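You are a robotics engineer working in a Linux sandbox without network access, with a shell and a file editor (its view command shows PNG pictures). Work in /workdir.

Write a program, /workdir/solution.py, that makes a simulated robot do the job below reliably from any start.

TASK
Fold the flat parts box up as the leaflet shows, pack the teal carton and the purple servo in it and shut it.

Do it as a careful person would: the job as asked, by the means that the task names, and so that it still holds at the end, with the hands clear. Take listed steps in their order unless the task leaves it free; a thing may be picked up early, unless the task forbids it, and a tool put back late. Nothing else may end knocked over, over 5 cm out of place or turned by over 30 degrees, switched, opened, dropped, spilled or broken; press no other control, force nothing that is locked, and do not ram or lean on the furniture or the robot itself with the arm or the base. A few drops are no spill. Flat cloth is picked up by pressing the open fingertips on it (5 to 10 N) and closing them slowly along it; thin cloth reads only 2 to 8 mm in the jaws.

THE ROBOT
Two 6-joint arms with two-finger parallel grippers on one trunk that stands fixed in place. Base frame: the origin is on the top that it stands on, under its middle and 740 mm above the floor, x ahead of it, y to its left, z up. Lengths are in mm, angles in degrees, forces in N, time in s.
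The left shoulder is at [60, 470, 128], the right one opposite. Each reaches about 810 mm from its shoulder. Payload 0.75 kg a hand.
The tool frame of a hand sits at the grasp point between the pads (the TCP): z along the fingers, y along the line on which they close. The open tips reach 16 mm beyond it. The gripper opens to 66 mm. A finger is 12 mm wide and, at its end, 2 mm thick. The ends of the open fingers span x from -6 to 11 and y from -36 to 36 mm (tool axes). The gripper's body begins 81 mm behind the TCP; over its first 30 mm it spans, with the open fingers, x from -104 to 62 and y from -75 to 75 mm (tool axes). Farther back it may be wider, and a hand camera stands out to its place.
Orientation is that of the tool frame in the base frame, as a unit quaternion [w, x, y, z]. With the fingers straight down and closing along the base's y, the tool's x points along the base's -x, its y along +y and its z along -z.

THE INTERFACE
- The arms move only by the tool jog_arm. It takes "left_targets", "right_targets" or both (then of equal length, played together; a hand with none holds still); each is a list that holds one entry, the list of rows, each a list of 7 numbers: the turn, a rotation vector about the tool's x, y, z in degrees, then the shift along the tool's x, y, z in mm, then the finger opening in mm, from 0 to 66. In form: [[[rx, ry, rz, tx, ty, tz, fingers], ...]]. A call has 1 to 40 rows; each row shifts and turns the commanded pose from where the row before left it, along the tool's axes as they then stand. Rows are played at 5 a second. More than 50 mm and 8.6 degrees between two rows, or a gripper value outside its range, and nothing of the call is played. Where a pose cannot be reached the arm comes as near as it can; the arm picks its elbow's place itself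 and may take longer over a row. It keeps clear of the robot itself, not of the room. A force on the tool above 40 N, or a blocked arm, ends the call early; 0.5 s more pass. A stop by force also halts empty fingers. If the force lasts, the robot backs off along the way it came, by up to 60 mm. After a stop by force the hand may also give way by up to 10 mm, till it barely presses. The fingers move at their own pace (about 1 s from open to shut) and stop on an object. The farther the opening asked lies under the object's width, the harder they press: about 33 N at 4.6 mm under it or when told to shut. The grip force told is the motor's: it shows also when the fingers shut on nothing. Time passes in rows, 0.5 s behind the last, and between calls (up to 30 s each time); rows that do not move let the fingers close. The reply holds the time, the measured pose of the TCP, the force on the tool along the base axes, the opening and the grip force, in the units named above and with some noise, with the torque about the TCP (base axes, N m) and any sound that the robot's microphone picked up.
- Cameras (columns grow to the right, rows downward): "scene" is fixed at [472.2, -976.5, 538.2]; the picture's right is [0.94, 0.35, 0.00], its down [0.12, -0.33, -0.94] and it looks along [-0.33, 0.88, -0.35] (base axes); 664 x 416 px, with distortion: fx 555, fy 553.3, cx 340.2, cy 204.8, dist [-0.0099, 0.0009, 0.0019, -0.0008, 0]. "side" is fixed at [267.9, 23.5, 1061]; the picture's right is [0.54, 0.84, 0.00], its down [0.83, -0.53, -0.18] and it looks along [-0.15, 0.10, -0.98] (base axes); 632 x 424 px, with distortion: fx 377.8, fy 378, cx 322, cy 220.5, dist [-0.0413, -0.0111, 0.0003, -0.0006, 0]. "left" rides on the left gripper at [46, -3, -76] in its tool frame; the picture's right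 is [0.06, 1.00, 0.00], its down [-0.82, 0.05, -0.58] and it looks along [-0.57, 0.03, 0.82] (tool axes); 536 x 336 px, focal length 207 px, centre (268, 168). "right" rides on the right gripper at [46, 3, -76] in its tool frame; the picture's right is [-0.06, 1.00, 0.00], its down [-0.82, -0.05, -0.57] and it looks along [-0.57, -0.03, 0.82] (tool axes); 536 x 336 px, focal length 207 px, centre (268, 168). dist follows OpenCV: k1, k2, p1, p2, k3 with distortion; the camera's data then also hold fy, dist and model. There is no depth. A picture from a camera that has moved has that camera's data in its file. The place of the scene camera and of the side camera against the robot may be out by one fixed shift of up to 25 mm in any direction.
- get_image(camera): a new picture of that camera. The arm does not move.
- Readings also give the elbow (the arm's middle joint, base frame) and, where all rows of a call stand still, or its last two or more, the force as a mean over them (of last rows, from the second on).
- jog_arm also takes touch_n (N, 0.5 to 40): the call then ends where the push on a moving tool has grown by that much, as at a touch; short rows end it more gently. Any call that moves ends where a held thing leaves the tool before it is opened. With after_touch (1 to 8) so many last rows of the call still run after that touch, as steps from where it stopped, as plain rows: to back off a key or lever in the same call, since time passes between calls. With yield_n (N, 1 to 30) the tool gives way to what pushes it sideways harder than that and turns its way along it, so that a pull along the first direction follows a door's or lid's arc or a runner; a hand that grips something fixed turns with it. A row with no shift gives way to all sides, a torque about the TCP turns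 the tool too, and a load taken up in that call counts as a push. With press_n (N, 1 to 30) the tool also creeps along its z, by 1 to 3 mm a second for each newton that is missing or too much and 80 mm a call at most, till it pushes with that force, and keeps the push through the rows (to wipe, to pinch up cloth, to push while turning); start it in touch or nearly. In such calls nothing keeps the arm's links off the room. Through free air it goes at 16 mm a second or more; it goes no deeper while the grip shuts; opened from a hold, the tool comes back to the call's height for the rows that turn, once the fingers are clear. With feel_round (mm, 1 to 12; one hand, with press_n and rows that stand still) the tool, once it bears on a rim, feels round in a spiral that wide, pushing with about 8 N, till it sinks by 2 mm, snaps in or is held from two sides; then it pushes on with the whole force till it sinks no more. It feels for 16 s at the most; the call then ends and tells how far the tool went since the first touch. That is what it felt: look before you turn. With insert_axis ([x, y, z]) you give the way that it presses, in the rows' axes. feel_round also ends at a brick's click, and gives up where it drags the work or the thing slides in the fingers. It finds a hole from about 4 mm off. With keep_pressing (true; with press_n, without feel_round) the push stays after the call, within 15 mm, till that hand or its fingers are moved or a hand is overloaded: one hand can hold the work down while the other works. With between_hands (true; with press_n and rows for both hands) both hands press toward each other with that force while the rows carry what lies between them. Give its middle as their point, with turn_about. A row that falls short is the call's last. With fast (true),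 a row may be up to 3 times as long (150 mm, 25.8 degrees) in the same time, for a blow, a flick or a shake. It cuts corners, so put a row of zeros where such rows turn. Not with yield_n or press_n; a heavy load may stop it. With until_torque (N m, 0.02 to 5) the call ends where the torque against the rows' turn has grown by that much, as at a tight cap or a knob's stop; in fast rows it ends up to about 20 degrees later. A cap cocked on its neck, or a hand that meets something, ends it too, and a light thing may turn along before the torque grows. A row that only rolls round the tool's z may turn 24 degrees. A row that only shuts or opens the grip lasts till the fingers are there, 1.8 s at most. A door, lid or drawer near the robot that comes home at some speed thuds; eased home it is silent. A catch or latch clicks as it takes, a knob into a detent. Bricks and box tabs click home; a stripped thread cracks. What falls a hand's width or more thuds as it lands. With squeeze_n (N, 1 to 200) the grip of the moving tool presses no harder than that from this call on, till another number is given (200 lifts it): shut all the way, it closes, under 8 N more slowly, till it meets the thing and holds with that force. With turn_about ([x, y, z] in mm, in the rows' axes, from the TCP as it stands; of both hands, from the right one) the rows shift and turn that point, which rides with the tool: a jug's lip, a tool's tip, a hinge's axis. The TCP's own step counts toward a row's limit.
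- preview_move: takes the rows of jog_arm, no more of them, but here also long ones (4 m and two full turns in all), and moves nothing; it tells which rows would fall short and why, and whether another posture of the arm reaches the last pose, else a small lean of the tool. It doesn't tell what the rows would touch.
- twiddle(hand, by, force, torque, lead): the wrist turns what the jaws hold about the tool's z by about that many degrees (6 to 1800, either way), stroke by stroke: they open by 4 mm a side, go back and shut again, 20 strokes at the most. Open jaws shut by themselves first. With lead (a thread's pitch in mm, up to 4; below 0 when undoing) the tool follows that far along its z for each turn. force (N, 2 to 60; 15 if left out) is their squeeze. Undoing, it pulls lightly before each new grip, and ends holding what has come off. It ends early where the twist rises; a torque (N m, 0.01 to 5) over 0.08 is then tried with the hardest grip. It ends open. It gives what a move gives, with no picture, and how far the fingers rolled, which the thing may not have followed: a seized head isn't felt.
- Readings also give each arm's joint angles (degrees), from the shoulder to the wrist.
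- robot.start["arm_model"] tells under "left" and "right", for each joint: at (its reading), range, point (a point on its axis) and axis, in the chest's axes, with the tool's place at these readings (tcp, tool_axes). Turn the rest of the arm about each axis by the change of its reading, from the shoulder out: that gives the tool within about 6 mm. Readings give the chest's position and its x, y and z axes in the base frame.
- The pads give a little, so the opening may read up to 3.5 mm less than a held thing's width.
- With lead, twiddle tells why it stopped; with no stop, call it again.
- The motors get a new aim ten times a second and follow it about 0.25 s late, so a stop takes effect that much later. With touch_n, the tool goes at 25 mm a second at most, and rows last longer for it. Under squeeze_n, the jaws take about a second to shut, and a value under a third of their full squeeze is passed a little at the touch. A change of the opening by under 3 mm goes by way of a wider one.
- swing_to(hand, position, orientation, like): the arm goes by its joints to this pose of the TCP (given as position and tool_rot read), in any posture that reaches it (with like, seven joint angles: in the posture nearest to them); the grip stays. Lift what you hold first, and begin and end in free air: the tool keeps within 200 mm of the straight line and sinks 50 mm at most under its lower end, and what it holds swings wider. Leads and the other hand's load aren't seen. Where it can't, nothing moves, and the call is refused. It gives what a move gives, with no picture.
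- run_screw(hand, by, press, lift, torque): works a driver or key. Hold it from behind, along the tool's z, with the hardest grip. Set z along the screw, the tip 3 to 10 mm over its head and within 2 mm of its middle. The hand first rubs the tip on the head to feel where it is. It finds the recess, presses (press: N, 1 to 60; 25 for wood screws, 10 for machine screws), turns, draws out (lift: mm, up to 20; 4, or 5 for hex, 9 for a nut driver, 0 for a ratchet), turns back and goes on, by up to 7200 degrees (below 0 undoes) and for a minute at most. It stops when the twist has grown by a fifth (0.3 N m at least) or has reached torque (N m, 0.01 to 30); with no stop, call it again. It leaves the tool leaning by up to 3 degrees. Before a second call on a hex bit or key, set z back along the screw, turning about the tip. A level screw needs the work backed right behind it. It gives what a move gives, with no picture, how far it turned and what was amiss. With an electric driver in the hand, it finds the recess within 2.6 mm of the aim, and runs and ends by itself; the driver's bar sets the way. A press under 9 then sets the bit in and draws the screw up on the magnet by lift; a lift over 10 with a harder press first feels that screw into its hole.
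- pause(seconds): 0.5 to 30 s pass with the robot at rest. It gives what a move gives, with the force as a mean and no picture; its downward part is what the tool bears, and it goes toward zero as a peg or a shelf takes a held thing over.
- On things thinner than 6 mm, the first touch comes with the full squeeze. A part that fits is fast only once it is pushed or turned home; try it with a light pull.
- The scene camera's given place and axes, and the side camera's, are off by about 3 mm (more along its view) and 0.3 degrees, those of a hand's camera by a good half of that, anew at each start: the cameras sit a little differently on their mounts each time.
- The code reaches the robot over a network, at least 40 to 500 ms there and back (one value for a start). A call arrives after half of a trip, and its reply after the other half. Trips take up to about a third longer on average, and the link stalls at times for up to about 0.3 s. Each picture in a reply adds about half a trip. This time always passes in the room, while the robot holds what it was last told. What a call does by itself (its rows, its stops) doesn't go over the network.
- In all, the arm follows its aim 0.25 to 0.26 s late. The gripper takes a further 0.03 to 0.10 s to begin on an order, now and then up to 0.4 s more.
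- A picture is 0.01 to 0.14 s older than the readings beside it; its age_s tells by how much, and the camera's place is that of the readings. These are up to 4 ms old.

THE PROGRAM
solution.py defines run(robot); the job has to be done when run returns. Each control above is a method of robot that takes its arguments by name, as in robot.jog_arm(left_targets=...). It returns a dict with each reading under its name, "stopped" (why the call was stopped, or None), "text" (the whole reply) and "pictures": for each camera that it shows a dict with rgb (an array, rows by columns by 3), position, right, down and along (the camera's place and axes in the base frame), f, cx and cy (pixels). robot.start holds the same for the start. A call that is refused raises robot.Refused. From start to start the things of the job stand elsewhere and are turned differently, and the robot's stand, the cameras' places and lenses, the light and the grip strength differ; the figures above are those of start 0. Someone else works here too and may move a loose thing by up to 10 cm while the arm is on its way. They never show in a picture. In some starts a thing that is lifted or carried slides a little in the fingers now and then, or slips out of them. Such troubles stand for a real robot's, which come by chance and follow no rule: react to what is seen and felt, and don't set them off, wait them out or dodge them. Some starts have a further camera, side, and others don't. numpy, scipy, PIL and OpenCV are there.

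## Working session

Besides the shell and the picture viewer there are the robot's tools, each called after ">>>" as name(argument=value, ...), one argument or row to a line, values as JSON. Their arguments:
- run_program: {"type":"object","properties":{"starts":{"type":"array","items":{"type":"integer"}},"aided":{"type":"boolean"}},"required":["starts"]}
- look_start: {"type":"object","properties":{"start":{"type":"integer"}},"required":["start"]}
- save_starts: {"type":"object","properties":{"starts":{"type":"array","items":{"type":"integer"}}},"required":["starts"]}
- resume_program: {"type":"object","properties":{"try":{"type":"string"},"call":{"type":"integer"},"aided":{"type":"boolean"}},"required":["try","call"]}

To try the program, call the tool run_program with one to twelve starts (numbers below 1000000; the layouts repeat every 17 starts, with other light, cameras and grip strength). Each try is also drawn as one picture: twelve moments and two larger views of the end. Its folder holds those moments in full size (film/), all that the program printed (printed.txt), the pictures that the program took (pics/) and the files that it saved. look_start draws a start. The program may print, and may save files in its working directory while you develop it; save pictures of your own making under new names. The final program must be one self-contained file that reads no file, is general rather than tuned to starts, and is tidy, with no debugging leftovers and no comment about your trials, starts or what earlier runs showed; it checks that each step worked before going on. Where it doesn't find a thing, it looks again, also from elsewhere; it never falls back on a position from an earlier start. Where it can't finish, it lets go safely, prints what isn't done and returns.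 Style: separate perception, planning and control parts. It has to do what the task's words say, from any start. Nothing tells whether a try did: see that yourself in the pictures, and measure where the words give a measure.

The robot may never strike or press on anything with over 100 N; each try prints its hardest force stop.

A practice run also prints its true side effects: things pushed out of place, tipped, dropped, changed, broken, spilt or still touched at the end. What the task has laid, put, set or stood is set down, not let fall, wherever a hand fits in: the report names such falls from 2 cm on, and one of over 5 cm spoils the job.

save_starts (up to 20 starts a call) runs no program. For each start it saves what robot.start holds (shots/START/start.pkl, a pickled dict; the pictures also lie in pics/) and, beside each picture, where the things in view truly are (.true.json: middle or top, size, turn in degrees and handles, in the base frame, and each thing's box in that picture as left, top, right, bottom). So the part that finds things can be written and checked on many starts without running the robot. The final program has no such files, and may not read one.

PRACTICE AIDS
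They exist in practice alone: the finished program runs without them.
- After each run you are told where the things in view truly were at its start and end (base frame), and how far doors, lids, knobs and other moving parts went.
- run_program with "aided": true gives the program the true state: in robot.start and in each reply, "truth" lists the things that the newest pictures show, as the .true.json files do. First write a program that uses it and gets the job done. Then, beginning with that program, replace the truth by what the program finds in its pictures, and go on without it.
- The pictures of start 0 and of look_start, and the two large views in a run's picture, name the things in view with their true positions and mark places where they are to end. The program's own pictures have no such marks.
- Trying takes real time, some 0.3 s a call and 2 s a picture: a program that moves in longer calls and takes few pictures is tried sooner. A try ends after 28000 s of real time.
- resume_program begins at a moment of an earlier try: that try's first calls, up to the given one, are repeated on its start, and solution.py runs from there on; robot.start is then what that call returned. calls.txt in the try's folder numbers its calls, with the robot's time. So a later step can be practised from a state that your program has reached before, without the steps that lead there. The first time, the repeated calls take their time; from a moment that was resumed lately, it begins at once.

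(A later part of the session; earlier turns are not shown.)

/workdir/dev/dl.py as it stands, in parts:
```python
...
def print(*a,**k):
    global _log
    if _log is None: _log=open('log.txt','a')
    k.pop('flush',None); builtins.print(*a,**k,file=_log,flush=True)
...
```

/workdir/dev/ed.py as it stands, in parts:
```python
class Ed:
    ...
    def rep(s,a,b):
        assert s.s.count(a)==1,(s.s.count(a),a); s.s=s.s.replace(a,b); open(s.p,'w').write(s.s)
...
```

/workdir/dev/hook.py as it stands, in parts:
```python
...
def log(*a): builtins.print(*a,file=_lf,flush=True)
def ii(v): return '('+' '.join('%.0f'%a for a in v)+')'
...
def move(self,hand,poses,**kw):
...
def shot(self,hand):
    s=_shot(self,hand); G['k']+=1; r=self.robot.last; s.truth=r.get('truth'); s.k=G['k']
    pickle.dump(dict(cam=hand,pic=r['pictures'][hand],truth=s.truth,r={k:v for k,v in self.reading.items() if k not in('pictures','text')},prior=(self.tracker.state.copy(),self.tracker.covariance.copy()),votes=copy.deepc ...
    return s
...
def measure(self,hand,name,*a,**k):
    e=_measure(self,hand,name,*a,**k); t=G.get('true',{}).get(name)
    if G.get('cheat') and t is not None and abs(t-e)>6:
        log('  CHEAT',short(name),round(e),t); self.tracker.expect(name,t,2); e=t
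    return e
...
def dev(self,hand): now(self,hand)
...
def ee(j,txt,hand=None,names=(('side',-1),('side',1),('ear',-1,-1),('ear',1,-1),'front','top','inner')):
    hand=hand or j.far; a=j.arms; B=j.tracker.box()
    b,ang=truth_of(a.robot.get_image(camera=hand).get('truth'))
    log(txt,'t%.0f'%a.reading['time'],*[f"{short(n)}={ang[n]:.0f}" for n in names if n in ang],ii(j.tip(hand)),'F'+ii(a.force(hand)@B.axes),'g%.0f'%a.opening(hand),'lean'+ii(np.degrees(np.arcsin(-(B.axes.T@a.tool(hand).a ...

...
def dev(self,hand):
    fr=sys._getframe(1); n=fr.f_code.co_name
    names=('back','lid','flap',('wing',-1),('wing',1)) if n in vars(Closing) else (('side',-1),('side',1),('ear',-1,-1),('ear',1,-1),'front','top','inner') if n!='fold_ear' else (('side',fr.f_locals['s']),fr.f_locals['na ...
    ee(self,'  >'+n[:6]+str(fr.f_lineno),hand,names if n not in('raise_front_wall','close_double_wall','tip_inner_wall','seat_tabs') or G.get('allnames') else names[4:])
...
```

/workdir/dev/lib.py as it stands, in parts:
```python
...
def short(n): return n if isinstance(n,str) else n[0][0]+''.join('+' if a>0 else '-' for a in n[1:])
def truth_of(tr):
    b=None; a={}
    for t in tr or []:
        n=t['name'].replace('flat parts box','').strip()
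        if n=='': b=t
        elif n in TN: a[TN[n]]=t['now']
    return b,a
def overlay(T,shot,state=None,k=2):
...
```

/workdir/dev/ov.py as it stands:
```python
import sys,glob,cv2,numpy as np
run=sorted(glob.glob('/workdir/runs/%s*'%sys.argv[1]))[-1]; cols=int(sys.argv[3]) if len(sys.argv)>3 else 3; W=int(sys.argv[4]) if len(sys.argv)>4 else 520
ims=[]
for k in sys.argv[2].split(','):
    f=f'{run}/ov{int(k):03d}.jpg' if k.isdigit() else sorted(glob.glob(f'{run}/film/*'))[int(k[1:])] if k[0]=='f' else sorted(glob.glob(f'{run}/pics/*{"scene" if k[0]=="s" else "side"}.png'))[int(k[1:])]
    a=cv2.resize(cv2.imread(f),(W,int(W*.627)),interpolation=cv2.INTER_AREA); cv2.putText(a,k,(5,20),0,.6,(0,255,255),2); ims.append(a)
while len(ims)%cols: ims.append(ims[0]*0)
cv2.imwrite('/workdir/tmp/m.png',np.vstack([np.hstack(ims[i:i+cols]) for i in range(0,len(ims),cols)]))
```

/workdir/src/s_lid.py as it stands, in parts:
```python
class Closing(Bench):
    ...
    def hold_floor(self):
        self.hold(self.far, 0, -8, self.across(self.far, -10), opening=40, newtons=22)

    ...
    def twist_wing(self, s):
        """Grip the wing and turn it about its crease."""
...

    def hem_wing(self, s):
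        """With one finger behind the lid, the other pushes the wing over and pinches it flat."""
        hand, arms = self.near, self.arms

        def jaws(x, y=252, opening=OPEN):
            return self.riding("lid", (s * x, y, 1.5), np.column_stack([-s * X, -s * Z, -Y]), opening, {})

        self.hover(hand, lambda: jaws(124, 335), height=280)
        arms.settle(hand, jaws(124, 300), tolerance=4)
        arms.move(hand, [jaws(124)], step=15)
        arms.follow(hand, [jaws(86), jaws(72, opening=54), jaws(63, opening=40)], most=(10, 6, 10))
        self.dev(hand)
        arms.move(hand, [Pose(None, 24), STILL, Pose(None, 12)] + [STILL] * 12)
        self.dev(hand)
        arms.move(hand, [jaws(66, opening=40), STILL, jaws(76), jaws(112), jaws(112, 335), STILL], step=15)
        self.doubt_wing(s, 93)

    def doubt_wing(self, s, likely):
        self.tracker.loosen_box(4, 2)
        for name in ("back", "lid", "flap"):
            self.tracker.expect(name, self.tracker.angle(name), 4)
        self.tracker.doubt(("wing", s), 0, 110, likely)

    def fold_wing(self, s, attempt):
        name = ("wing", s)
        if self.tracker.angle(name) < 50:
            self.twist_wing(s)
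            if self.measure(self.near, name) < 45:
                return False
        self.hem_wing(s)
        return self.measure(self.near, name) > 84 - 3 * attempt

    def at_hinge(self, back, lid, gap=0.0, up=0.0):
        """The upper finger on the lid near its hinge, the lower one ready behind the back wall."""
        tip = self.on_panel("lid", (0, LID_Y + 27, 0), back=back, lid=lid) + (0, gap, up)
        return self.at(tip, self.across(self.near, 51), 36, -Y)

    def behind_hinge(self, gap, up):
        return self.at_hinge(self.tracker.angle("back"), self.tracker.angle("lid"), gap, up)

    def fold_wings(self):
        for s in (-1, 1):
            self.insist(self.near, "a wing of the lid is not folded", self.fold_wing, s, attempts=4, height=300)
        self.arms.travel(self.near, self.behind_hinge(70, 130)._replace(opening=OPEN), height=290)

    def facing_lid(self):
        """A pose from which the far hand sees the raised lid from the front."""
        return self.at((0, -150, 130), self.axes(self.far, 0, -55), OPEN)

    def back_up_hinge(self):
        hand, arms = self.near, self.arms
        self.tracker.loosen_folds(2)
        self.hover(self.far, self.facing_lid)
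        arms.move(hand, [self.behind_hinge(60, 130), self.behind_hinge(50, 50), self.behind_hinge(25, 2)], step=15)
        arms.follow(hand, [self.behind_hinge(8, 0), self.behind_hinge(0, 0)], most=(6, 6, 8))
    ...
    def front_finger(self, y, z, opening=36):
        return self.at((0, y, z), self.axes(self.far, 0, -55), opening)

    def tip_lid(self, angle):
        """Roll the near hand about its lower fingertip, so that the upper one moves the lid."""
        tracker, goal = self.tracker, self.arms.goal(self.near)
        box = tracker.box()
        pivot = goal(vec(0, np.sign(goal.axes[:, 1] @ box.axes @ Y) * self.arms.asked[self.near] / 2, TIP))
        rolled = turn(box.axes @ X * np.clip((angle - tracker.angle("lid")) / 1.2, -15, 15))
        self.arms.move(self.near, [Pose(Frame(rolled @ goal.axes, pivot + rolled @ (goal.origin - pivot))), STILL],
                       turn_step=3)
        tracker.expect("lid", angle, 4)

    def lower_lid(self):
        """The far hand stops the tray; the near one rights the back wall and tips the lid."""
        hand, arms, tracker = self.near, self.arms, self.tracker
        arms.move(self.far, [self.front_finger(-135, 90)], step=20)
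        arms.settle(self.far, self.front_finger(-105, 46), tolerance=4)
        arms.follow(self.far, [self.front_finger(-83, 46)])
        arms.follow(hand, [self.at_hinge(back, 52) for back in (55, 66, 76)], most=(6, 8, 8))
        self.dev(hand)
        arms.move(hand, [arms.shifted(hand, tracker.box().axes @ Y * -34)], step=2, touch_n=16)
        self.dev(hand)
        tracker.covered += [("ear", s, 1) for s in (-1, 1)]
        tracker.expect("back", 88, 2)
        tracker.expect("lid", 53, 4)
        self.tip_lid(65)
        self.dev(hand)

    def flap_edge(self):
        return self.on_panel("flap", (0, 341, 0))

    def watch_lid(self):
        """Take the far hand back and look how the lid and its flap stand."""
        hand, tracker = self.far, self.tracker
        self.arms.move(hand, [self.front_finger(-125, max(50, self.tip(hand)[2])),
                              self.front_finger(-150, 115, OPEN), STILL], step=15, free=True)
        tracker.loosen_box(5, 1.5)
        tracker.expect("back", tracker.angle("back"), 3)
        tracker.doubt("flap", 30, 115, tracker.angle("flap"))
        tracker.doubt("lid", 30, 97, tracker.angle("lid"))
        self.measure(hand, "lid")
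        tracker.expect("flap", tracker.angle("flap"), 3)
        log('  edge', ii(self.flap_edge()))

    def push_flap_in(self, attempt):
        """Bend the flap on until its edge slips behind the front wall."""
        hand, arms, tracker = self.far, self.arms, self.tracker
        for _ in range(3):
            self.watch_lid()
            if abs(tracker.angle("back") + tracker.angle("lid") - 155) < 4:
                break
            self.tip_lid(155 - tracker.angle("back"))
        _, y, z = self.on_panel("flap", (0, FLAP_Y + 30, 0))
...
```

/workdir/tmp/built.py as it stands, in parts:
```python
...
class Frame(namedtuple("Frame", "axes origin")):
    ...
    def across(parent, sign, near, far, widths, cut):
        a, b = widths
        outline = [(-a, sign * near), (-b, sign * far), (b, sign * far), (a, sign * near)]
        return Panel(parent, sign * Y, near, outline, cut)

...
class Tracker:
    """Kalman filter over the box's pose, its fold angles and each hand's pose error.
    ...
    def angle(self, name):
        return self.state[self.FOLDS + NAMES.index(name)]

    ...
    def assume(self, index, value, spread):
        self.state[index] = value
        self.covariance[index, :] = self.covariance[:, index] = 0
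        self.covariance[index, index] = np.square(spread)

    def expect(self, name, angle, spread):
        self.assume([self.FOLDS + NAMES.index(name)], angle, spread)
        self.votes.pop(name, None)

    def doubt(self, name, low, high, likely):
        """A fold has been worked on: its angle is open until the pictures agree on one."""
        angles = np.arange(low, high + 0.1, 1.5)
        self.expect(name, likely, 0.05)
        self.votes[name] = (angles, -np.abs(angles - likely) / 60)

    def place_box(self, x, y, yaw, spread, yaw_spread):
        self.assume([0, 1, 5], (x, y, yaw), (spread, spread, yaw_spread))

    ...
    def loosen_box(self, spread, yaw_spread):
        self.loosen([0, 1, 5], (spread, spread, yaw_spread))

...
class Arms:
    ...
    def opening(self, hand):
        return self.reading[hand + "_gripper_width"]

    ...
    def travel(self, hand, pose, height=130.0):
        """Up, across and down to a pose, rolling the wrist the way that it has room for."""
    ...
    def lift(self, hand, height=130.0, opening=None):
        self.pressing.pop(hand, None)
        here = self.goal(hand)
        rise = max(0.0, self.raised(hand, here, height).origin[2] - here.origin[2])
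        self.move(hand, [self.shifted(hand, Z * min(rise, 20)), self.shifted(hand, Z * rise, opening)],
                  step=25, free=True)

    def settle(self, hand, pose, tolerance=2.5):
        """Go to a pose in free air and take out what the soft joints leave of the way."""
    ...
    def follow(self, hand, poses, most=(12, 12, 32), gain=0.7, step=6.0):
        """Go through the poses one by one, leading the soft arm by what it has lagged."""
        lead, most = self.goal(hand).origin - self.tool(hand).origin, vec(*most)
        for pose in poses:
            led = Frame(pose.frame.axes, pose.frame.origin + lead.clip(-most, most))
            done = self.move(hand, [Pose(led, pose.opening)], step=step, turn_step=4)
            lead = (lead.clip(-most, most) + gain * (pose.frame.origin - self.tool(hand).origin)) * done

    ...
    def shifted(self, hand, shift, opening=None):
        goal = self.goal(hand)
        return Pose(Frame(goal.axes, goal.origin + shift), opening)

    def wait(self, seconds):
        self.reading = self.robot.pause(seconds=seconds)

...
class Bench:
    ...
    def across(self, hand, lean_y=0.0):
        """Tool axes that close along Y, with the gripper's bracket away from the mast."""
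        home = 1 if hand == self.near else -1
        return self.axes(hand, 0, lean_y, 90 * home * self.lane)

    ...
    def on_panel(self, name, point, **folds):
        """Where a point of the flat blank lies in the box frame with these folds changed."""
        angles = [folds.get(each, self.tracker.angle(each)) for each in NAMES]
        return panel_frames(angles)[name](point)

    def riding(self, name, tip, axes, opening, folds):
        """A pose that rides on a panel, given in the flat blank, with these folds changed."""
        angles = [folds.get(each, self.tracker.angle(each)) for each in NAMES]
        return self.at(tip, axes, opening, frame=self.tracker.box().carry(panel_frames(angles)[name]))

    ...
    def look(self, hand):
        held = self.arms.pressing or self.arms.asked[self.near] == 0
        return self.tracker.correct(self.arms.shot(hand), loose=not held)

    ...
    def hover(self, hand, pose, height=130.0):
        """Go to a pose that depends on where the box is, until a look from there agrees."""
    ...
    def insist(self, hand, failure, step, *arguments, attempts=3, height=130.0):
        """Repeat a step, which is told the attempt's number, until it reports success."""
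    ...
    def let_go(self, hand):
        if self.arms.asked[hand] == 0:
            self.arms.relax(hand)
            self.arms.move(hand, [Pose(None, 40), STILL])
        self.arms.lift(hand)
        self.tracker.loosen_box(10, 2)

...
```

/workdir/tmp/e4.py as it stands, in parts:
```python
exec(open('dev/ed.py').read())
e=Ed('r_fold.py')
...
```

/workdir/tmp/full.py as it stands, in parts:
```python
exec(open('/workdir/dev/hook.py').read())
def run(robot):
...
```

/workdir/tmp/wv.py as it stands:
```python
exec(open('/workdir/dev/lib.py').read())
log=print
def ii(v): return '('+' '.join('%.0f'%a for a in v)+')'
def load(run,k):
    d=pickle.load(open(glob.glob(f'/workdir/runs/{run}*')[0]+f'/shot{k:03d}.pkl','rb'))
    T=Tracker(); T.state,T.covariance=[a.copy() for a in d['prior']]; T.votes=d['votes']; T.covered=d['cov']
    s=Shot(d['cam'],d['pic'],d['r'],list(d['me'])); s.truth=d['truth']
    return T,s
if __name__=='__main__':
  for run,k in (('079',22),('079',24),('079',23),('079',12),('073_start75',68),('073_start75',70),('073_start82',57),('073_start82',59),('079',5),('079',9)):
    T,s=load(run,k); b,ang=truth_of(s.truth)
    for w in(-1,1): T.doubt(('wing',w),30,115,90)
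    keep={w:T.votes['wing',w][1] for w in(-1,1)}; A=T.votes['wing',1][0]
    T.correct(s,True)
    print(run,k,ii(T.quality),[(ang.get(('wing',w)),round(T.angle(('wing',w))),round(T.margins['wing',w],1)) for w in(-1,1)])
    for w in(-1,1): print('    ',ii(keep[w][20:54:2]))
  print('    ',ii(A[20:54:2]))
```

```bash
cd /workdir; cp -r src tmp/src_079; cat > tmp/e1.py <<'E'
exec(open('dev/ed.py').read()); e=Ed('s_lid.py')
s=open('src/s_lid.py').read()
a=s.index('    def hem_wing('); b=s.index('    def doubt_wing(')
s=s[:a]+'''    def hem_wing(self, s, gap):
        """Take lid and wing between the fingers and pinch their crease nearly flat."""
        hand, arms = self.near, self.arms
        start = np.clip(self.tracker.angle(("wing", s)), 65, 90)

        def jaws(angle, depth, opening=OPEN, y=252):
            inward = vec(-s * sin(angle / 2), 0, cos(angle / 2))
            axes = np.column_stack([-inward, np.cross(Y, inward), -Y])
            return self.riding("lid", vec(s * WING_X, y, 1.5) + depth * inward, axes, opening, {})

        self.hover(hand, lambda: jaws(start, 0, y=340), height=280)
        arms.settle(hand, jaws(start, 0, y=300), tolerance=4)
        arms.move(hand, [jaws(start, 0)], step=15)
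        arms.follow(hand, [jaws(start + 10, 22), jaws(105, 29, 56), jaws(125, 33, 40), jaws(145, 35, 27),
                           jaws(160, 36, gap)], most=(10, 6, 10))
        self.dev(hand)
        arms.move(hand, [Pose(None, gap)] + [STILL] * 12)
        self.dev(hand)
        arms.move(hand, [jaws(135, 32, 44), STILL, jaws(105, 20), jaws(95, 2), jaws(95, 0, y=345), STILL], step=15)
        self.doubt_wing(s, 94)
        self.tracker.expect(("wing", s), 94, 5)

'''+s[b:]
a=s.index('    def fold_wing('); b=s.index('    def at_hinge(')
s=s[:a]+'''    def fold_wing(self, s, gap, attempt):
        name = ("wing", s)
        if self.tracker.angle(name) < 50:
            self.twist_wing(s)
            if self.measure(self.near, name) < 45:
                return False
        self.hem_wing(s, gap)
        return True

    def splayed_wings(self):
        """The wings that would come down on the sides instead of between them."""
        hand, tracker = self.far, self.tracker
        self.hover(hand, lambda: self.at((0, -25, 215), self.axes(hand, 0, -42), OPEN))
        for s in (-1, 1):
            tracker.doubt(("wing", s), 0, 110, 94)
        self.measure(hand, ("wing", -1))
        for s in (-1, 1):
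            tracker.expect(("wing", s), tracker.angle(("wing", s)), 3)
        return [s for s in (-1, 1) if tracker.angle(("wing", s)) < 84]

'''+s[b:]
a=s.index('    def fold_wings('); b=s.index('    def facing_lid(')
s=s[:a]+'''    def fold_wings(self):
        wings = (-1, 1)
        for gap in (15, 12, 9):
            if self.far not in self.arms.pressing:
                self.hold_floor()
            for s in wings:
                self.insist(self.near, "a wing of the lid is not folded", self.fold_wing, s, gap, height=300)
            self.arms.travel(self.near, self.behind_hinge(70, 130)._replace(opening=OPEN), height=290)
            self.let_go(self.far)
            wings = self.splayed_wings()
            if not wings:
                return

'''+s[b:]
a=s.index('    def tip_lid(')
s=s[:a]+'''    def lower_lid(self):
        """The far hand stops the tray; the near one rights the back wall and tips the lid."""
        hand, arms, tracker = self.near, self.arms, self.tracker
        arms.move(self.far, [self.front_finger(-135, 90)], step=20)
        arms.settle(self.far, self.front_finger(-105, 46), tolerance=4)
        arms.follow(self.far, [self.front_finger(-85, 46)])
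        arms.follow(hand, [self.at_hinge(back, 52) for back in (55, 66, 76)], most=(6, 8, 8))
        self.dev(hand)
        arms.move(hand, [arms.shifted(hand, tracker.box().axes @ Y * -34)], step=2, touch_n=16)
        self.dev(hand)
        log('   front finger', ii(self.tip(self.far)))
        tracker.state[:3] += tracker.box().axes @ Y * np.clip(self.tip(self.far)[1] + 86.5, -10, 10)
        tracker.covered += [("ear", s, 1) for s in (-1, 1)]
        tracker.expect("back", 88, 2)
        wall = self.tip(hand, Y)[1] - 1
        arms.move(hand, [Pose(None, 64), STILL])
        arms.follow(hand, [self.at((0, wall, 51), self.across(hand, lean), 64, Y) for lean in (48, 43, 39)],
                    most=(4, 5, 8))
        tracker.expect("lid", 59, 5)
        self.dev(hand)

    def watch_lid(self):
        """Take the far hand back and look how lid and flap stand; gives the lid's slope."""
        hand, tracker = self.far, self.tracker
        y, z = self.tip(hand)[1:]
        self.arms.move(hand, [self.front_finger(min(y, -105), z + 8), self.front_finger(-135, max(z, 100)),
                              self.at((0, -135, 165), self.axes(hand, 0, -40), OPEN), STILL], step=15, free=True)
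        tracker.loosen_box(5, 1.5)
        folds = [(45, 46, 60), (68, 50, 60)] + [(86, lid, 60) for lid in (49, 57, 65, 73)]
        folds += [(86, 73, 100), (87, 81, 94), (88, 90, 88)]
        tracker.choose(self.arms.shot(hand), [{"back": (back, 3), "lid": (lid, 3), "flap": (flap, 5)}
                                              for back, lid, flap in folds])
        self.dev(hand)
        return tracker.angle("back") + tracker.angle("lid")

    def push_flap_in(self, attempt):
        """One fingertip edge takes the flap down and back, until its edge is behind the front wall."""
        hand, arms = self.far, self.arms

        def finger(slope, flap=58, deeper=0):
            _, y, z = self.on_panel("flap", (0, FLAP_Y + 29, -3), back=89, lid=slope - 89, flap=flap)
            return self.front_finger(y + deeper, z)

        arms.move(hand, [self.front_finger(-120, 195), finger(126), STILL], step=20)
        arms.follow(hand, [finger(slope) for slope in (138, 148, 155)], most=(8, 8, 14))
        self.dev(hand)
        arms.follow(hand, [finger(157, 82, attempt), finger(156, 112, 2 * attempt)], step=4, most=(8, 12, 14))
        self.dev(hand)
        arms.follow(hand, [finger(slope, 112, 2 * attempt) for slope in (161, 165.5)], step=4, most=(8, 12, 14))
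        self.dev(hand)
        return self.watch_lid() > 162 and self.tracker.angle("flap") > 78

    def tuck_flap(self):
        self.watch_lid()
        self.insist(self.far, "the flap is not tucked in", self.push_flap_in)

    def press_lid(self, attempt):
        hand, arms, tracker = self.far, self.arms, self.tracker
        axes = self.axes(hand, 0, -25)
        arms.settle(hand, self.at((0, -58, 125), axes, 36), tolerance=4)
        arms.follow(hand, [self.at((0, -58, z), axes, 36) for z in (90, 78, 68, 62 - 2 * attempt)], step=5)
        self.dev(hand)
        if self.tip(self.near)[2] < 110:
            arms.move(self.near, [arms.shifted(self.near, tracker.box().axes @ vec(0, 25, 30))], step=5)
            arms.lift(self.near, 170)
        arms.wait(3)
        arms.lift(hand, 115)
        return self.watch_lid() > 175

    def shut_lid(self):
        self.insist(self.far, "the lid is not shut", self.press_lid)
        self.dev(self.far)
'''
open('src/s_lid.py','w').write(s)
E
python3 tmp/e1.py
python3 - <<'E'
s=open('/workdir/dev/hook.py').read()
s=s.replace("'g%.0f'%a.opening(hand),'lean'","'g%.0f/%.0f'%(a.opening(hand),a.reading[hand+'_gripper_force']),'lean'")
s+='''
_choose=Tracker.choose
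def choose(self,s,guesses):
    _choose(self,s,guesses); b,ang=truth_of(s.truth); cv2.imwrite(f"ov{s.k:03d}.jpg",overlay(self,s))
    log(f"  C{s.k}{s.hand[0]}",ii(self.state[[0,1,5]]),('T'+ii([*b['centre'][:2],b['yaw']])) if b else '',*[f"{short(n)}={ang.get(n,-99):.0f}/{self.angle(n):.0f}" for n in guesses[0]])
Tracker.choose=choose
'''
open('/workdir/dev/hook.py','w').write(s)
E
python3 -c "exec(open('dev/hook.py').read())"; rm -f log.txt runs/079*/state_*; grep -n "def pack" -A6 src/q_pack.py | tail -8
```

```text
174-                return True
175-            self.seek(item)
--
196:    def pack(self):
197-        self.let_go(self.far)
198-        self.look(self.far)
199-        for item, x in ((CARTON, -32), (SERVO, 47)):
200-            self.insist(self.far, f"the {item.name} is not packed", self.pack_item, item, self.lane * x, attempts=6)
```

```bash
cd /workdir; python3 - <<'E'
exec(open('dev/ed.py').read()); e=Ed('q_pack.py')
e.rep('''        self.let_go(self.far)
        self.look(self.far)
        for item, x in''','''        for item, x in''')
E
cat dev/ed.py; grep -n "def pack(" -A3 src/q_pack.py; ls runs/*/state_raise_back_wall.pkl
```

```text
class Ed:
    def __init__(s,name): s.p='/workdir/src/'+name; s.s=open(s.p).read()
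    def rep(s,a,b):
        assert s.s.count(a)==1,(s.s.count(a),a); s.s=s.s.replace(a,b); open(s.p,'w').write(s.s)
    def between(s,a,b,new):
        assert s.s.count(a)==1,(s.s.count(a),a)
        i=s.s.index(a); j=s.s.index(b,i+1) if b else len(s.s); s.s=s.s[:i]+new+s.s[j:]; open(s.p,'w').write(s.s)
196:    def pack(self):
197-        for item, x in ((CARTON, -32), (SERVO, 47)):
198-            self.insist(self.far, f"the {item.name} is not packed", self.pack_item, item, self.lane * x, attempts=6)
runs/053_start12/state_raise_back_wall.pkl
runs/054_start12/state_raise_back_wall.pkl
runs/060_start12/state_raise_back_wall.pkl
runs/066_start57/state_raise_back_wall.pkl
runs/073_start69/state_raise_back_wall.pkl
runs/073_start75/state_raise_back_wall.pkl
runs/073_start82/state_raise_back_wall.pkl
```

>>> resume_program(
  try="073_start82",
  call=287,
  aided=true,
)

```text
start 82: the program ran to its end; ended at 942 s after 224 calls; force stops 0; side effects: post box lid is still touched; picture: runs/080_start82/film.png
truly, at the start (base frame, mm): flat parts box middle [39.0, 161.0, 2.0], turned -5.0 degrees; teal carton middle [147.0, -150.0, 8.0], turned -164.0 degrees; flat parts box inside top [39.0, 163.0, 3.0], turned -5.0 degrees; purple servo middle [22.0, -170.0, 10.0], turned 24.0 degrees; flat parts box right lid wing middle [166.0, 371.0, 2.0], turned to 0.0 degrees (shut 90.0, open 0.0); flat parts box right back ear middle [168.0, 258.0, 2.0], turned to 0.0 degrees (shut 90.0, open 0.0); flat parts box lid middle [57.0, 376.0, 2.0], turned to 0.0 degrees (shut 90.0, open 0.0); flat parts box back wall middle [48.0, 271.0, 2.0], turned to -0.0 degrees (shut 90.0, open 0.0); flat parts box right side middle [159.0, 151.0, 2.0], turned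 to -0.0 degrees (shut 90.0, open 0.0); flat parts box left lid wing middle [-52.0, 389.0, 2.0], turned to 0.0 degrees (shut 90.0, open 0.0)
truly, at the end (base frame, mm): flat parts box middle [159.0, 11.0, 2.0], turned 1.0 degrees; teal carton middle [127.0, 0.0, 11.0], turned -180.0 degrees; flat parts box inside top [159.0, 13.0, 3.0], turned 1.0 degrees; purple servo middle [213.0, -1.0, 13.0], turned -87.0 degrees; flat parts box lid middle [158.0, 35.0, 101.0], turned to 62.6 degrees (shut 90.0, open 0.0); flat parts box back wall middle [158.0, 96.0, 31.0], turned to 83.9 degrees (shut 90.0, open 0.0); flat parts box left back ear middle [95.0, 89.0, 31.0], turned to 89.2 degrees (shut 90.0, open 0.0); flat parts box right back ear middle [219.0, 90.0, 30.0], turned to 89.4 degrees (shut 90.0, open 0.0); flat parts box lid flap middle [159.0, -49.0, 130.0], turned to 66.9 degrees (shut 90.0, open 0.0); flat parts box left lid wing middle [73.0, 19.0, 85.0], turned to 92.7 degrees (shut 90.0, open 0.0); flat parts box right lid wing middle [244.0, 20.0, 85.0], turned to 94.9 degrees (shut 90.0, open 0.0); flat parts box left side middle [67.0, 10.0, 31.0], turned to 89.2 degrees (shut 90.0, open 0.0); flat parts box right side middle [250.0, 12.0, 31.0], turned to 91.1 degrees (shut 90.0, open 0.0); flat parts box wall top middle [160.0, -67.0, 60.0], turned to 78.0 degrees (shut 90.0, open 0.0); flat parts box inner wall middle [159.0, -64.0, 32.0], turned to 101.1 degrees (shut 90.0, open 0.0); flat parts box front wall middle [160.0, -71.0, 31.0], turned to 89.6 degrees (shut 90.0, open 0.0)
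truly, parts that move: flat parts box right lid wing turns from 90 (shut) to 0 (open) degrees: 0 at the start, 0 to 168 on the way, 94.9 at the end; flat parts box right back ear turns from 90 (shut) to 0 (open) degrees: 0 at the start, 0 to 96.2 on the way, 89.4 at the end; flat parts box lid turns from 90 (shut) to 0 (open) degrees: 0 at the start, -1 to 86.4 on the way, 62.6 at the end; flat parts box back wall turns from 90 (shut) to 0 (open) degrees: -0 at the start, -0 to 90.6 on the way, 83.9 at the end; flat parts box right side turns from 90 (shut) to 0 (open) degrees: -0 at the start, -0 to 91.3 on the way, 91.1 at the end; flat parts box left lid wing turns from 90 (shut) to 0 (open) degrees: 0 at the start, -1.2 to 164.6 on the way, 92.7 at the end; flat parts box left back ear turns from 90 (shut) to 0 (open) degrees: 92 at the start, 89.2 to 96.5 on the way, 89.2 at the end; flat parts box wall top turns from 90 (shut) to 0 (open) degrees: 77.3 at the start, 77.3 to 78 on the way, 78 at the end
```

```bash
cd /workdir; cut -c1-200 runs/080_start82/log.txt | grep -v "spot\|set down\|touch "
```

```text
auto (16.303420358962068, '/workdir/runs/073_start82/state_raise_back_wall.pkl')
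reaim right (5 2 -18) (1 1 0)
  resync (158 17 2 1) e++=87 e-+=92 back=30 top=77 s+=91 s-=90 inner=102 front=90
== raise_back_wall call 291 t511
  L1r  33/68 (158 19 1) T(158 17 1) e--~87 e+-~86
   holds right 22 (-1 -1 27)
   flap grip 0 24
  >steer_1824 t534 back=28 lid=1 flap=32 w-=0 w+=-0 (-0 284 120) F(3 -5 2) g2/33 lean(0 27) T(159 21 1 1 0)
  >steer_1826 t543 back=24 lid=86 flap=-5 w-=0 w+=-0 (3 86 187) F(-0 10 -3) g2/33 lean(0 -17) T(159 22 1 1 0)
  >steer_1829 t551 back=90 lid=23 flap=-18 w-=0 w+=-0 (6 16 223) F(-1 19 -14) g2/33 lean(0 -8) T(159 22 6 2 3)
  L3l  35/76 (154 23 1) T(159 22 2) back=48/48 lid=40/38[9]
== fold_wings call 312 t563
  >twist_1858 t582 back=45 lid=44 flap=-34 w-=128 w+=-0 (-67 93 157) F(1 -5 5) g3/33 lean(0 5) T(159 23 1 2 0)
  L5l  59/140 (156 24 1) T(161 24 1) back=43/47 lid=47/40 flap=-4/-1 w-=69/70[3]
  L6l  32/97 (159 25 1) T(161 24 1) back=43/47 lid=47/40
  >hem_wi1878 t604 back=42 lid=50 flap=-4 w-=165 (-48 118 156) F(-0 -10 1) g15/1 lean(1 3) T(161 24 1 1 0)
  >hem_wi1880 t608 back=42 lid=50 flap=-4 w-=164 (-48 118 156) F(-0 -10 2) g15/2 lean(1 3) T(161 24 1 1 0)
  L7l  30/73 (160 28 1) T(161 25 1) e+-=90/86 lid=42/42 flap=2/-2 w-~94
  >twist_1858 t627 back=40 lid=51 flap=-31 w-=94 w+=132 (65 85 149) F(2 -5 2) g2/33 lean(1 1) T(164 26 1 -2 0)
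  L8l  38/90 (165 26 0) T(162 28 0) e+-~86 back=40/53 lid=47/43 w+=72/54[1]
  L9l  38/163 (170 53 -3) T(162 27 0) back=40/53 lid=47/41 flap=1/-3 w+=72/50
  >hem_wi1878 t650 back=35 lid=38 flap=1 w-=94 w+=72 (50 100 160) F(7 -10 0) g14/0 lean(0 -4) T(163 27 1 -1 0)
  >hem_wi1880 t654 back=35 lid=38 flap=1 w-=94 w+=72 (50 101 160) F(5 -8 -0) g14/0 lean(0 -4) T(163 27 1 -1 0)
  L10r  47/100 (154 27 -3) T(160 15 -1) back=37/45 lid=38/33 flap=1/-5 w+=72/106
  L11r  62/136 (155 27 -2) T(160 15 -1) back=37/45 lid=38/33 flap=1/-5 w+=72/106
  L12r  57/122 (156 26 -2) T(160 15 -1) back=37/44 lid=38/33 flap=1/-5 w-=94/90[3] w+=72/74[2]
  L13r  32/61 (157 25 -2) T(160 15 -1) back=37/44 lid=38/33 flap=1/-5 w-=94/90
   holds right 22 (-1 -0 27)
  L14l  37/120 (157 16 -1) T(160 16 -1) back=37/44 lid=38/33 flap=1/-6 w-=94/90
  >hem_wi1878 t704 back=38 lid=41 flap=2 w-=94 w+=168 (47 140 153) F(8 -9 0) g14/4 lean(0 13) T(160 17 1 0 0)
  >hem_wi1880 t708 back=38 lid=41 flap=2 w-=94 w+=165 (46 141 153) F(4 -5 -0) g12/2 lean(0 14) T(160 18 1 0 0)
  L15r  66/136 (155 16 -2) T(159 12 0) lid=40/34 flap=2/-5 w+=95/94
  L16r  59/121 (154 16 -2) T(159 12 0) lid=40/35 flap=2/-3 w-=94/88[3] w+=95/90[2]
== pack call 392 t723
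  L19r  46/96 (155 18 -2) T(159 12 0) lid=40/35 flap=2/-3 w-=94/88 w+~90
  L20r  47/101 (156 19 -2) T(159 17 0) lid=40/35 flap=2/-3 w-=94/88
  L23r  19/48 (155 20 -2) T(159 17 0) lid=40/35 flap=2/-3 w-=94/88 w+=95/90
  L24r  30/63 (157 21 -1) T(159 17 0) lid=40/35 flap=2/-3 w-=94/88 w+=95/90
== bend_flap call 430 t788
  L25r  103/201 (156 20 -2) T(159 17 0) lid=40/35 flap=2/-3 w+=95/91
  >back_u1942 t800 back=39 lid=40 flap=2 w-=94 w+=95 (-0 143 52) F(-5 6 3) g35/0 lean(0 53) T(159 17 2 0 0)
  L26r  67/131 (157 21 -2) T(159 17 0) lid=40/36 flap=2/-3 w+=95/91
  >twist_1956 t811 back=39 lid=40 flap=2 w-=94 w+=95 (1 161 212) F(-2 -24 -7) g66/0 lean(-0 -37) T(159 17 2 0 0)
  >twist_1958 t813 back=34 lid=48 flap=43 w-=94 w+=95 (-1 145 196) F(4 28 8) g2/33 lean(0 -36) T(160 18 2 1 0)
  >twist_1960 t817 back=45 lid=38 flap=104 w-=94 w+=95 (-3 135 191) F(1 2 3) g2/33 lean(0 -83) T(173 28 5 -3 1)
  L27r  97/185 (151 19 -2) T(157 26 0) back=43/43 lid=40/36 flap=58/66[1]
== lower_lid call 450 t832
  >lower_1984 t843 back=76 lid=53 flap=58 w-=94 w+=95 (-1 93 67) F(-3 8 2) g35/0 lean(0 52) T(156 23 2 1 0)
   !459 stopped in row 15 (left hand): the force on the tool changed
#459 lower_lid1985 N (2 70 67) lag(0 0 0) F(1 -0 2) g36 q(60 -3 143 100 29 -32) stopped in row 15 (left hand): the force on the tool changed by as muc
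  >lower_1986 t847 back=91 lid=55 flap=58 w-=94 w+=95 (2 70 67) F(1 -0 2) g36/0 lean(0 52) T(156 22 2 1 0)
   front finger (0 -81 47)
  >lower_1996 t853 back=90 lid=60 flap=58 w-=94 w+=95 (2 51 73) F(-4 11 -1) g64/2 lean(0 39) T(158 23 3 -1 1)
== tuck_flap call 465 t853
   choose [('(35 190)', '(41 47 65)'), ('(37 182)', '(69 52 64)'), ('(48 145)', '(87 49 62)'), ('(62 132)', '(89 59 61)'), ('(61 131)', '(86 63 60)'), ('(20 90)', '(87 76 60)'), ('(28 122)', '(89 76 1
  C28r (156 19 -3) T(157 17 -1) back=88/89 lid=59/59 flap=58/61
  >watch_2009 t857 back=88 lid=59 flap=58 w-=94 w+=95 (-6 -129 151) F(1 1 -8) g66/0 lean(1 -39) T(157 16 2 -1 0)
  >push_f2022 t871 back=87 lid=64 flap=58 w-=94 w+=95 (0 -83 120) F(-1 2 4) g36/0 lean(-1 -56) T(157 15 2 -1 0)
  >push_f2024 t875 back=86 lid=71 flap=99 w-=94 w+=95 (2 -69 88) F(-0 -12 3) g36/0 lean(-1 -55) T(158 14 2 0 0)
  >push_f2026 t878 back=86 lid=74 flap=121 w-=94 w+=95 (-0 -60 73) F(-0 -1 6) g36/1 lean(-0 -55) T(158 15 2 0 0)
   choose [('(26 180)', '(40 46 68)'), ('(35 165)', '(67 49 60)'), ('(35 149)', '(81 45 58)'), ('(55 121)', '(87 60 65)'), ('(55 121)', '(84 64 63)'), ('(12 97)', '(89 76 59)'), ('(26 114)', '(88 75 1
  C29r (159 15 -2) T(158 12 0) back=84/87 lid=63/60 flap=67/65
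  >watch_2009 t882 back=84 lid=63 flap=67 w-=94 w+=95 (-6 -129 162) F(1 -1 -8) g66/0 lean(-1 -39) T(158 12 2 0 0)
  >push_f2022 t898 back=84 lid=63 flap=67 w-=94 w+=95 (2 -82 121) F(-2 2 4) g36/0 lean(-1 -56) T(158 12 2 0 0)
  >push_f2024 t902 back=85 lid=66 flap=99 w-=93 w+=95 (1 -66 86) F(-1 -11 2) g36/0 lean(-1 -55) T(158 12 2 0 0)
  >push_f2026 t905 back=85 lid=70 flap=112 w-=93 w+=95 (-1 -58 73) F(1 -0 5) g36/0 lean(-1 -55) T(158 13 2 0 0)
   choose [('(30 185)', '(38 43 60)'), ('(37 167)', '(68 51 64)'), ('(36 155)', '(81 45 59)'), ('(57 124)', '(88 59 61)'), ('(14 92)', '(92 71 59)'), ('(19 85)', '(88 76 60)'), ('(32 112)', '(88 75 10
  C30r (159 12 -2) T(158 11 0) back=84/88 lid=63/59 flap=67/61
  >watch_2009 t908 back=84 lid=63 flap=67 w-=93 w+=95 (-0 -131 162) F(0 0 -7) g66/0 lean(0 -39) T(158 11 2 0 0)
  >push_f2022 t924 back=84 lid=63 flap=67 w-=93 w+=95 (3 -82 117) F(-1 2 4) g36/0 lean(-1 -56) T(158 11 2 0 0)
  >push_f2024 t928 back=84 lid=64 flap=100 w-=93 w+=95 (0 -64 87) F(-1 -11 2) g36/0 lean(-1 -55) T(158 12 2 0 0)
  >push_f2026 t932 back=85 lid=68 flap=111 w-=93 w+=95 (-1 -56 73) F(-0 0 6) g36/0 lean(-1 -55) T(159 13 2 1 0)
   choose [('(30 181)', '(38 43 63)'), ('(38 169)', '(69 53 70)'), ('(62 129)', '(91 55 65)'), ('(62 129)', '(87 60 63)'), ('(61 126)', '(84 63 62)'), ('(21 87)', '(87 76 60)'), ('(34 113)', '(87 76 9
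  C31r (160 12 -2) T(159 11 1) back=84/87 lid=63/60 flap=67/63
  >watch_2009 t935 back=84 lid=63 flap=67 w-=93 w+=95 (-1 -134 162) F(1 0 -8) g66/0 lean(-0 -39) T(159 11 2 1 0)
UNFINISHED the flap is not tucked in
  peek scene ('(159 11 2 1)', 0) lid=63 back=84 e-+=89 e++=89 flap=67 w-=93 w+=95 s-=89 s+=91 top=78 inner=101 front=90
```

```bash
cd /workdir; python3 dev/ov.py 080 5,6,7,8,9,14,12,28,29 3 600
```

```text
(no output)
```

View /workdir/tmp/m.png

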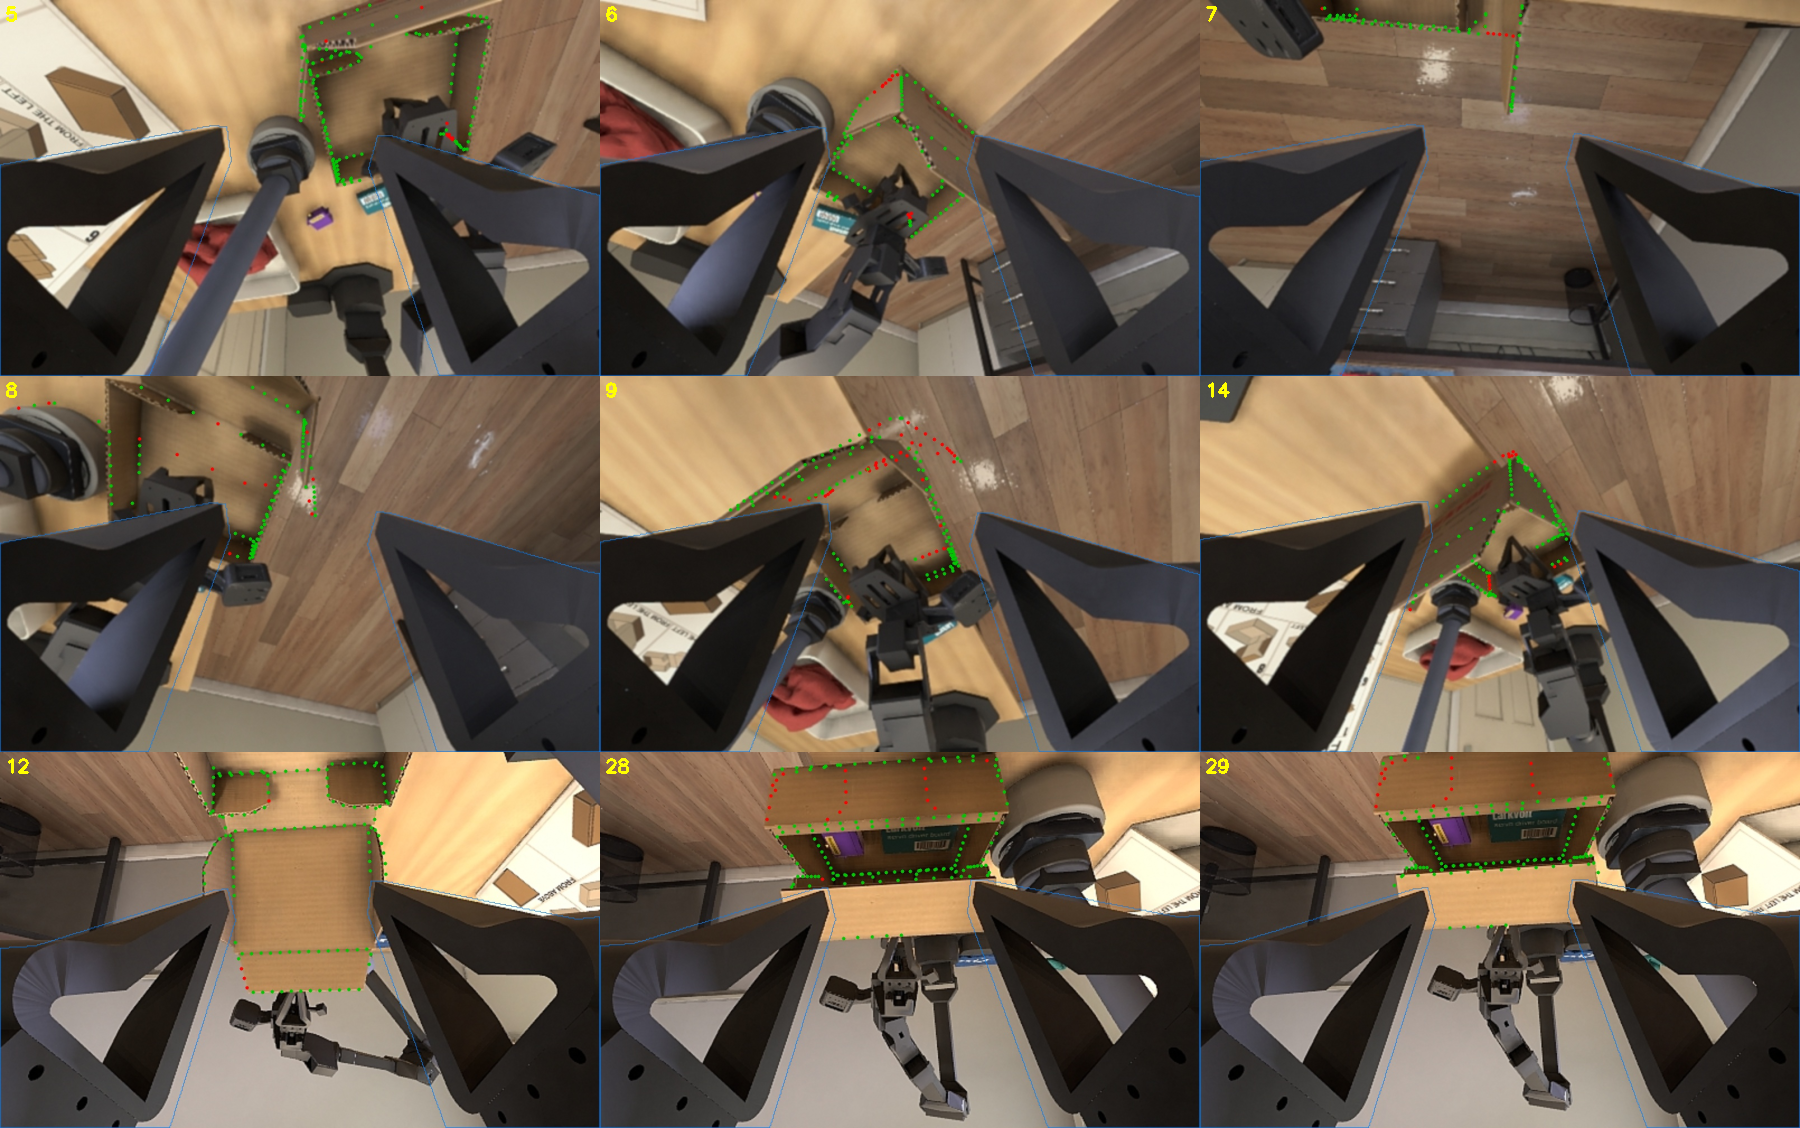

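```bash
cd /workdir; cat > tmp/w2.py <<'E'
__name__='x'
exec(open('/workdir/tmp/wv.py').read())
for run,k in (('080',5),('080',6),('080',7),('080',8),('080',9),('080',14),('079',8),('079',9),('079',10)):
    T,s=load(run,k); b,ang=truth_of(s.truth); ix=[18+NAMES.index(n) for n in('back','lid','flap')]; E=T.ERROR[s.hand]
    print(run,k,'T',ii([*b['centre'][:2],b['yaw']]),[ang.get(n) for n in('back','lid','flap')],'prior',ii(T.state[[0,1,5]]),ii(T.state[ix]),ii(T.state[E]),'sd',ii(np.sqrt(np.diag(T.covariance))[[0,1,5,*ix,*E]]))
    t=time.time()
    for sp in(1,1,1,6,6):
        f=T.fit(s,sp); print('   ',sp,ii(f[:2]),ii(f.state[[0,1,5]]),ii(f.state[ix]),ii(f.state[E]))
    print('    t',round((time.time()-t)/5,2))
    T.place_box(*b['centre'][:2],b['yaw'],1,.5)
    for n,a in ang.items():
        if n not in T.votes: T.expect(n,a,1)
    T.assume(E,T.state[E],T.HAND_ERROR*.7)
    f=max((T.fit(s,.5) for _ in range(4)),key=lambda f:f.score); print('    truth',ii(f[:2]),ii(f.state[[0,1,5]]),ii(f.state[ix]),ii(f.state[E]))
E
python3 tmp/w2.py; grep -n "covered" src/*.py
```

```text
080 5 T (161 24 1) [42.6, 46.7, -4.5] prior (156 24 1) (48 38 0) (-2 -3 1 -1 -3 -0) sd (7 7 2 4 4 4 6 6 4 2 2 2)
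    1 (60 141) (156 24 1) (47 41 -2) (-1 -3 3 -1 -3 -0)
    1 (60 141) (156 23 1) (47 41 -1) (-1 -3 2 -1 -3 -0)
    1 (60 141) (156 23 1) (47 41 -1) (-1 -3 3 -1 -3 -0)
    6 (60 141) (156 24 1) (47 40 -1) (-1 -3 3 -1 -3 -0)
    6 (60 141) (156 24 1) (47 40 -1) (-1 -3 3 -1 -2 -0)
    t 0.26
    truth (69 158) (161 24 1) (43 47 -5) (-0 -3 3 -1 -3 -0)
080 6 T (161 24 1) [42.6, 46.7, -4.5] prior (156 24 1) (47 40 -1) (-1 -3 2 -1 -2 -0) sd (6 6 2 1 1 1 6 6 4 1 1 2)
    1 (30 99) (157 24 1) (47 40 -2) (-2 -4 -0 -1 -3 -1)
    1 (31 99) (157 24 1) (47 41 -2) (-2 -4 -0 -1 -3 -1)
    1 (32 93) (157 24 1) (47 41 -2) (-2 -4 1 -1 -3 -0)
    6 (32 99) (158 24 1) (47 41 -2) (-2 -3 1 -1 -3 -1)
    6 (32 96) (158 24 1) (47 40 -2) (-1 -3 1 -1 -3 -1)
    t 0.33
    truth (31 97) (161 24 1) (43 47 -5) (1 -5 -1 -0 -4 -1)
080 7 T (161 25 1) [43.8, 42.3, 1.6] prior (159 25 1) (47 40 -2) (-1 -2 1 -1 -3 -0) sd (8 8 3 4 4 4 7 7 5 1 1 2)
    1 (31 73) (161 29 1) (47 43 -2) (-1 -5 -0 -1 -2 2)
    1 (30 73) (161 29 1) (46 43 -2) (-1 -5 1 -1 -2 2)
    1 (29 71) (162 29 2) (47 42 -2) (-2 -5 1 -1 -4 1)
    6 (30 73) (160 31 1) (47 43 -2) (-1 -4 1 -1 -2 1)
    6 (30 72) (160 31 1) (47 43 -2) (-1 -4 0 -1 -2 1)
    t 0.16
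    truth (30 71) (161 25 1) (44 43 2) (0 -2 2 -3 -3 0)
080 8 T (162 28 0) [39.6, 46.8, 1.4] prior (160 28 1) (47 42 -2) (-1 -4 2 -1 -2 1) sd (8 8 3 4 4 4 7 7 4 2 1 2)
    1 (39 90) (164 26 0) (52 43 -1) (-3 -3 2 -1 -4 1)
    1 (39 94) (164 26 -0) (54 41 -1) (-2 -3 2 -2 -4 1)
    1 (41 93) (165 28 0) (53 44 -0) (-3 -4 2 -2 -4 1)
    6 (41 93) (166 29 1) (53 44 -1) (-2 -4 2 -2 -4 1)
    6 (41 93) (165 29 0) (53 44 -0) (-2 -4 2 -2 -4 1)
    t 0.23
    truth (56 113) (162 28 -0) (39 47 1) (-0 -1 5 1 -3 0)
080 9 T (162 27 0) [39.6, 46.8, 1.4] prior (165 26 0) (53 43 -1) (-3 -3 2 -1 -4 1) sd (7 7 2 2 2 2 7 7 4 1 1 2)
    1 (28 117) (164 32 -0) (53 42 -1) (-2 -12 2 -4 -4 3)
    1 (30 121) (164 32 -0) (52 43 -1) (-3 -13 -2 -3 -4 3)
    1 (28 117) (164 32 -0) (53 42 -1) (-2 -12 3 -4 -4 3)
    6 (37 160) (169 52 -2) (53 41 -3) (-3 -7 -1 -1 -5 3)
    6 (35 158) (170 52 -2) (53 41 -2) (-3 -7 -1 -1 -5 3)
    t 0.3
    truth (53 118) (162 27 -0) (39 46 2) (-1 -2 3 1 -4 2)
080 14 T (160 16 -1) [37.3, 38.4, 1.1] prior (157 25 -2) (44 33 -5) (-6 -13 -1 -1 -5 3) sd (8 8 2 1 2 3 6 7 4 1 1 2)
    1 (37 119) (157 16 -1) (44 33 -6) (-6 -8 -1 -1 -4 2)
    1 (37 119) (157 16 -1) (44 33 -6) (-6 -8 -1 -1 -4 2)
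    1 (37 119) (157 16 -1) (44 33 -6) (-6 -8 -1 -1 -4 2)
    6 (37 118) (157 14 -1) (44 33 -6) (-6 -9 -1 -1 -4 2)
    6 (37 119) (157 14 -1) (44 33 -6) (-6 -9 -1 -0 -4 2)
    t 0.33
    truth (39 116) (160 16 -1) (38 39 1) (-0 -2 -2 1 -2 3)
079 8 T (161 22 1) [37.6, None, -4.1] prior (156 24 0) (47 44 -2) (-0 -2 0 -0 -1 -1) sd (6 6 2 2 2 3 8 8 5 2 3 3)
    1 (11 53) (156 22 -1) (47 44 -2) (-1 3 0 -1 -4 -1)
    1 (11 53) (156 22 -1) (47 44 -2) (-2 3 0 -1 -4 -1)
    1 (10 52) (154 22 -0) (47 44 -2) (2 1 0 0 -2 -1)
    6 (21 80) (161 37 2) (47 44 -3) (-3 -12 3 -4 -4 2)
    6 (21 80) (161 37 2) (48 43 -3) (-3 -12 4 -4 -4 2)
    t 0.22
    truth (24 70) (161 22 1) (38 43 -4) (2 -1 -1 0 -2 2)
079 9 T (164 25 -2) [34.7, None, -4.1] prior (161 37 2) (48 43 -3) (-3 -11 3 -3 -4 2) sd (8 8 3 4 4 4 7 7 4 2 1 2)
    1 (62 127) (164 24 -0) (37 43 -3) (-4 -5 4 2 -4 1)
    1 (36 91) (168 27 -0) (52 44 -1) (-6 -6 4 -0 -5 1)
    1 (62 127) (164 24 -0) (37 44 -3) (-4 -5 4 2 -4 1)
    6 (63 128) (164 18 -0) (36 43 -3) (-4 -7 3 1 -3 1)
    6 (64 129) (164 19 -0) (36 43 -3) (-4 -7 3 1 -4 1)
    t 0.28
    truth (63 128) (164 25 -2) (35 45 -4) (-0 -3 5 1 -4 -0)
079 10 T (164 25 -2) [34.7, None, -4.1] prior (164 24 -0) (37 43 -3) (-3 -4 2 1 -3 1) sd (7 7 2 1 1 4 7 7 4 1 1 2)
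    1 (36 84) (163 23 -1) (37 43 -2) (-3 -2 3 -1 -2 1)
    1 (36 84) (163 23 -1) (37 43 -2) (-3 -2 3 -0 -2 1)
    1 (36 85) (163 23 -1) (37 43 -2) (-3 -2 3 -1 -2 1)
    6 (36 85) (163 21 -1) (37 43 -3) (-3 -3 4 -1 -2 1)
    6 (35 84) (163 21 -1) (37 43 -2) (-3 -3 4 -1 -2 1)
    t 0.17
    truth (33 83) (164 25 -2) (35 43 -4) (4 -4 3 -1 -1 0)
src/c_tracker.py:117:        self.covered = []  # panels that lie out of sight inside the box
src/c_tracker.py:354:        return np.flatnonzero(~self.pieces_of([*self.votes, *self.covered]))
src/r_fold.py:371:        tracker.covered = [("ear", s, -1) for s in (-1, 1)]
src/s_lid.py:239:        tracker.covered += [("ear", s, 1) for s in (-1, 1)]
```

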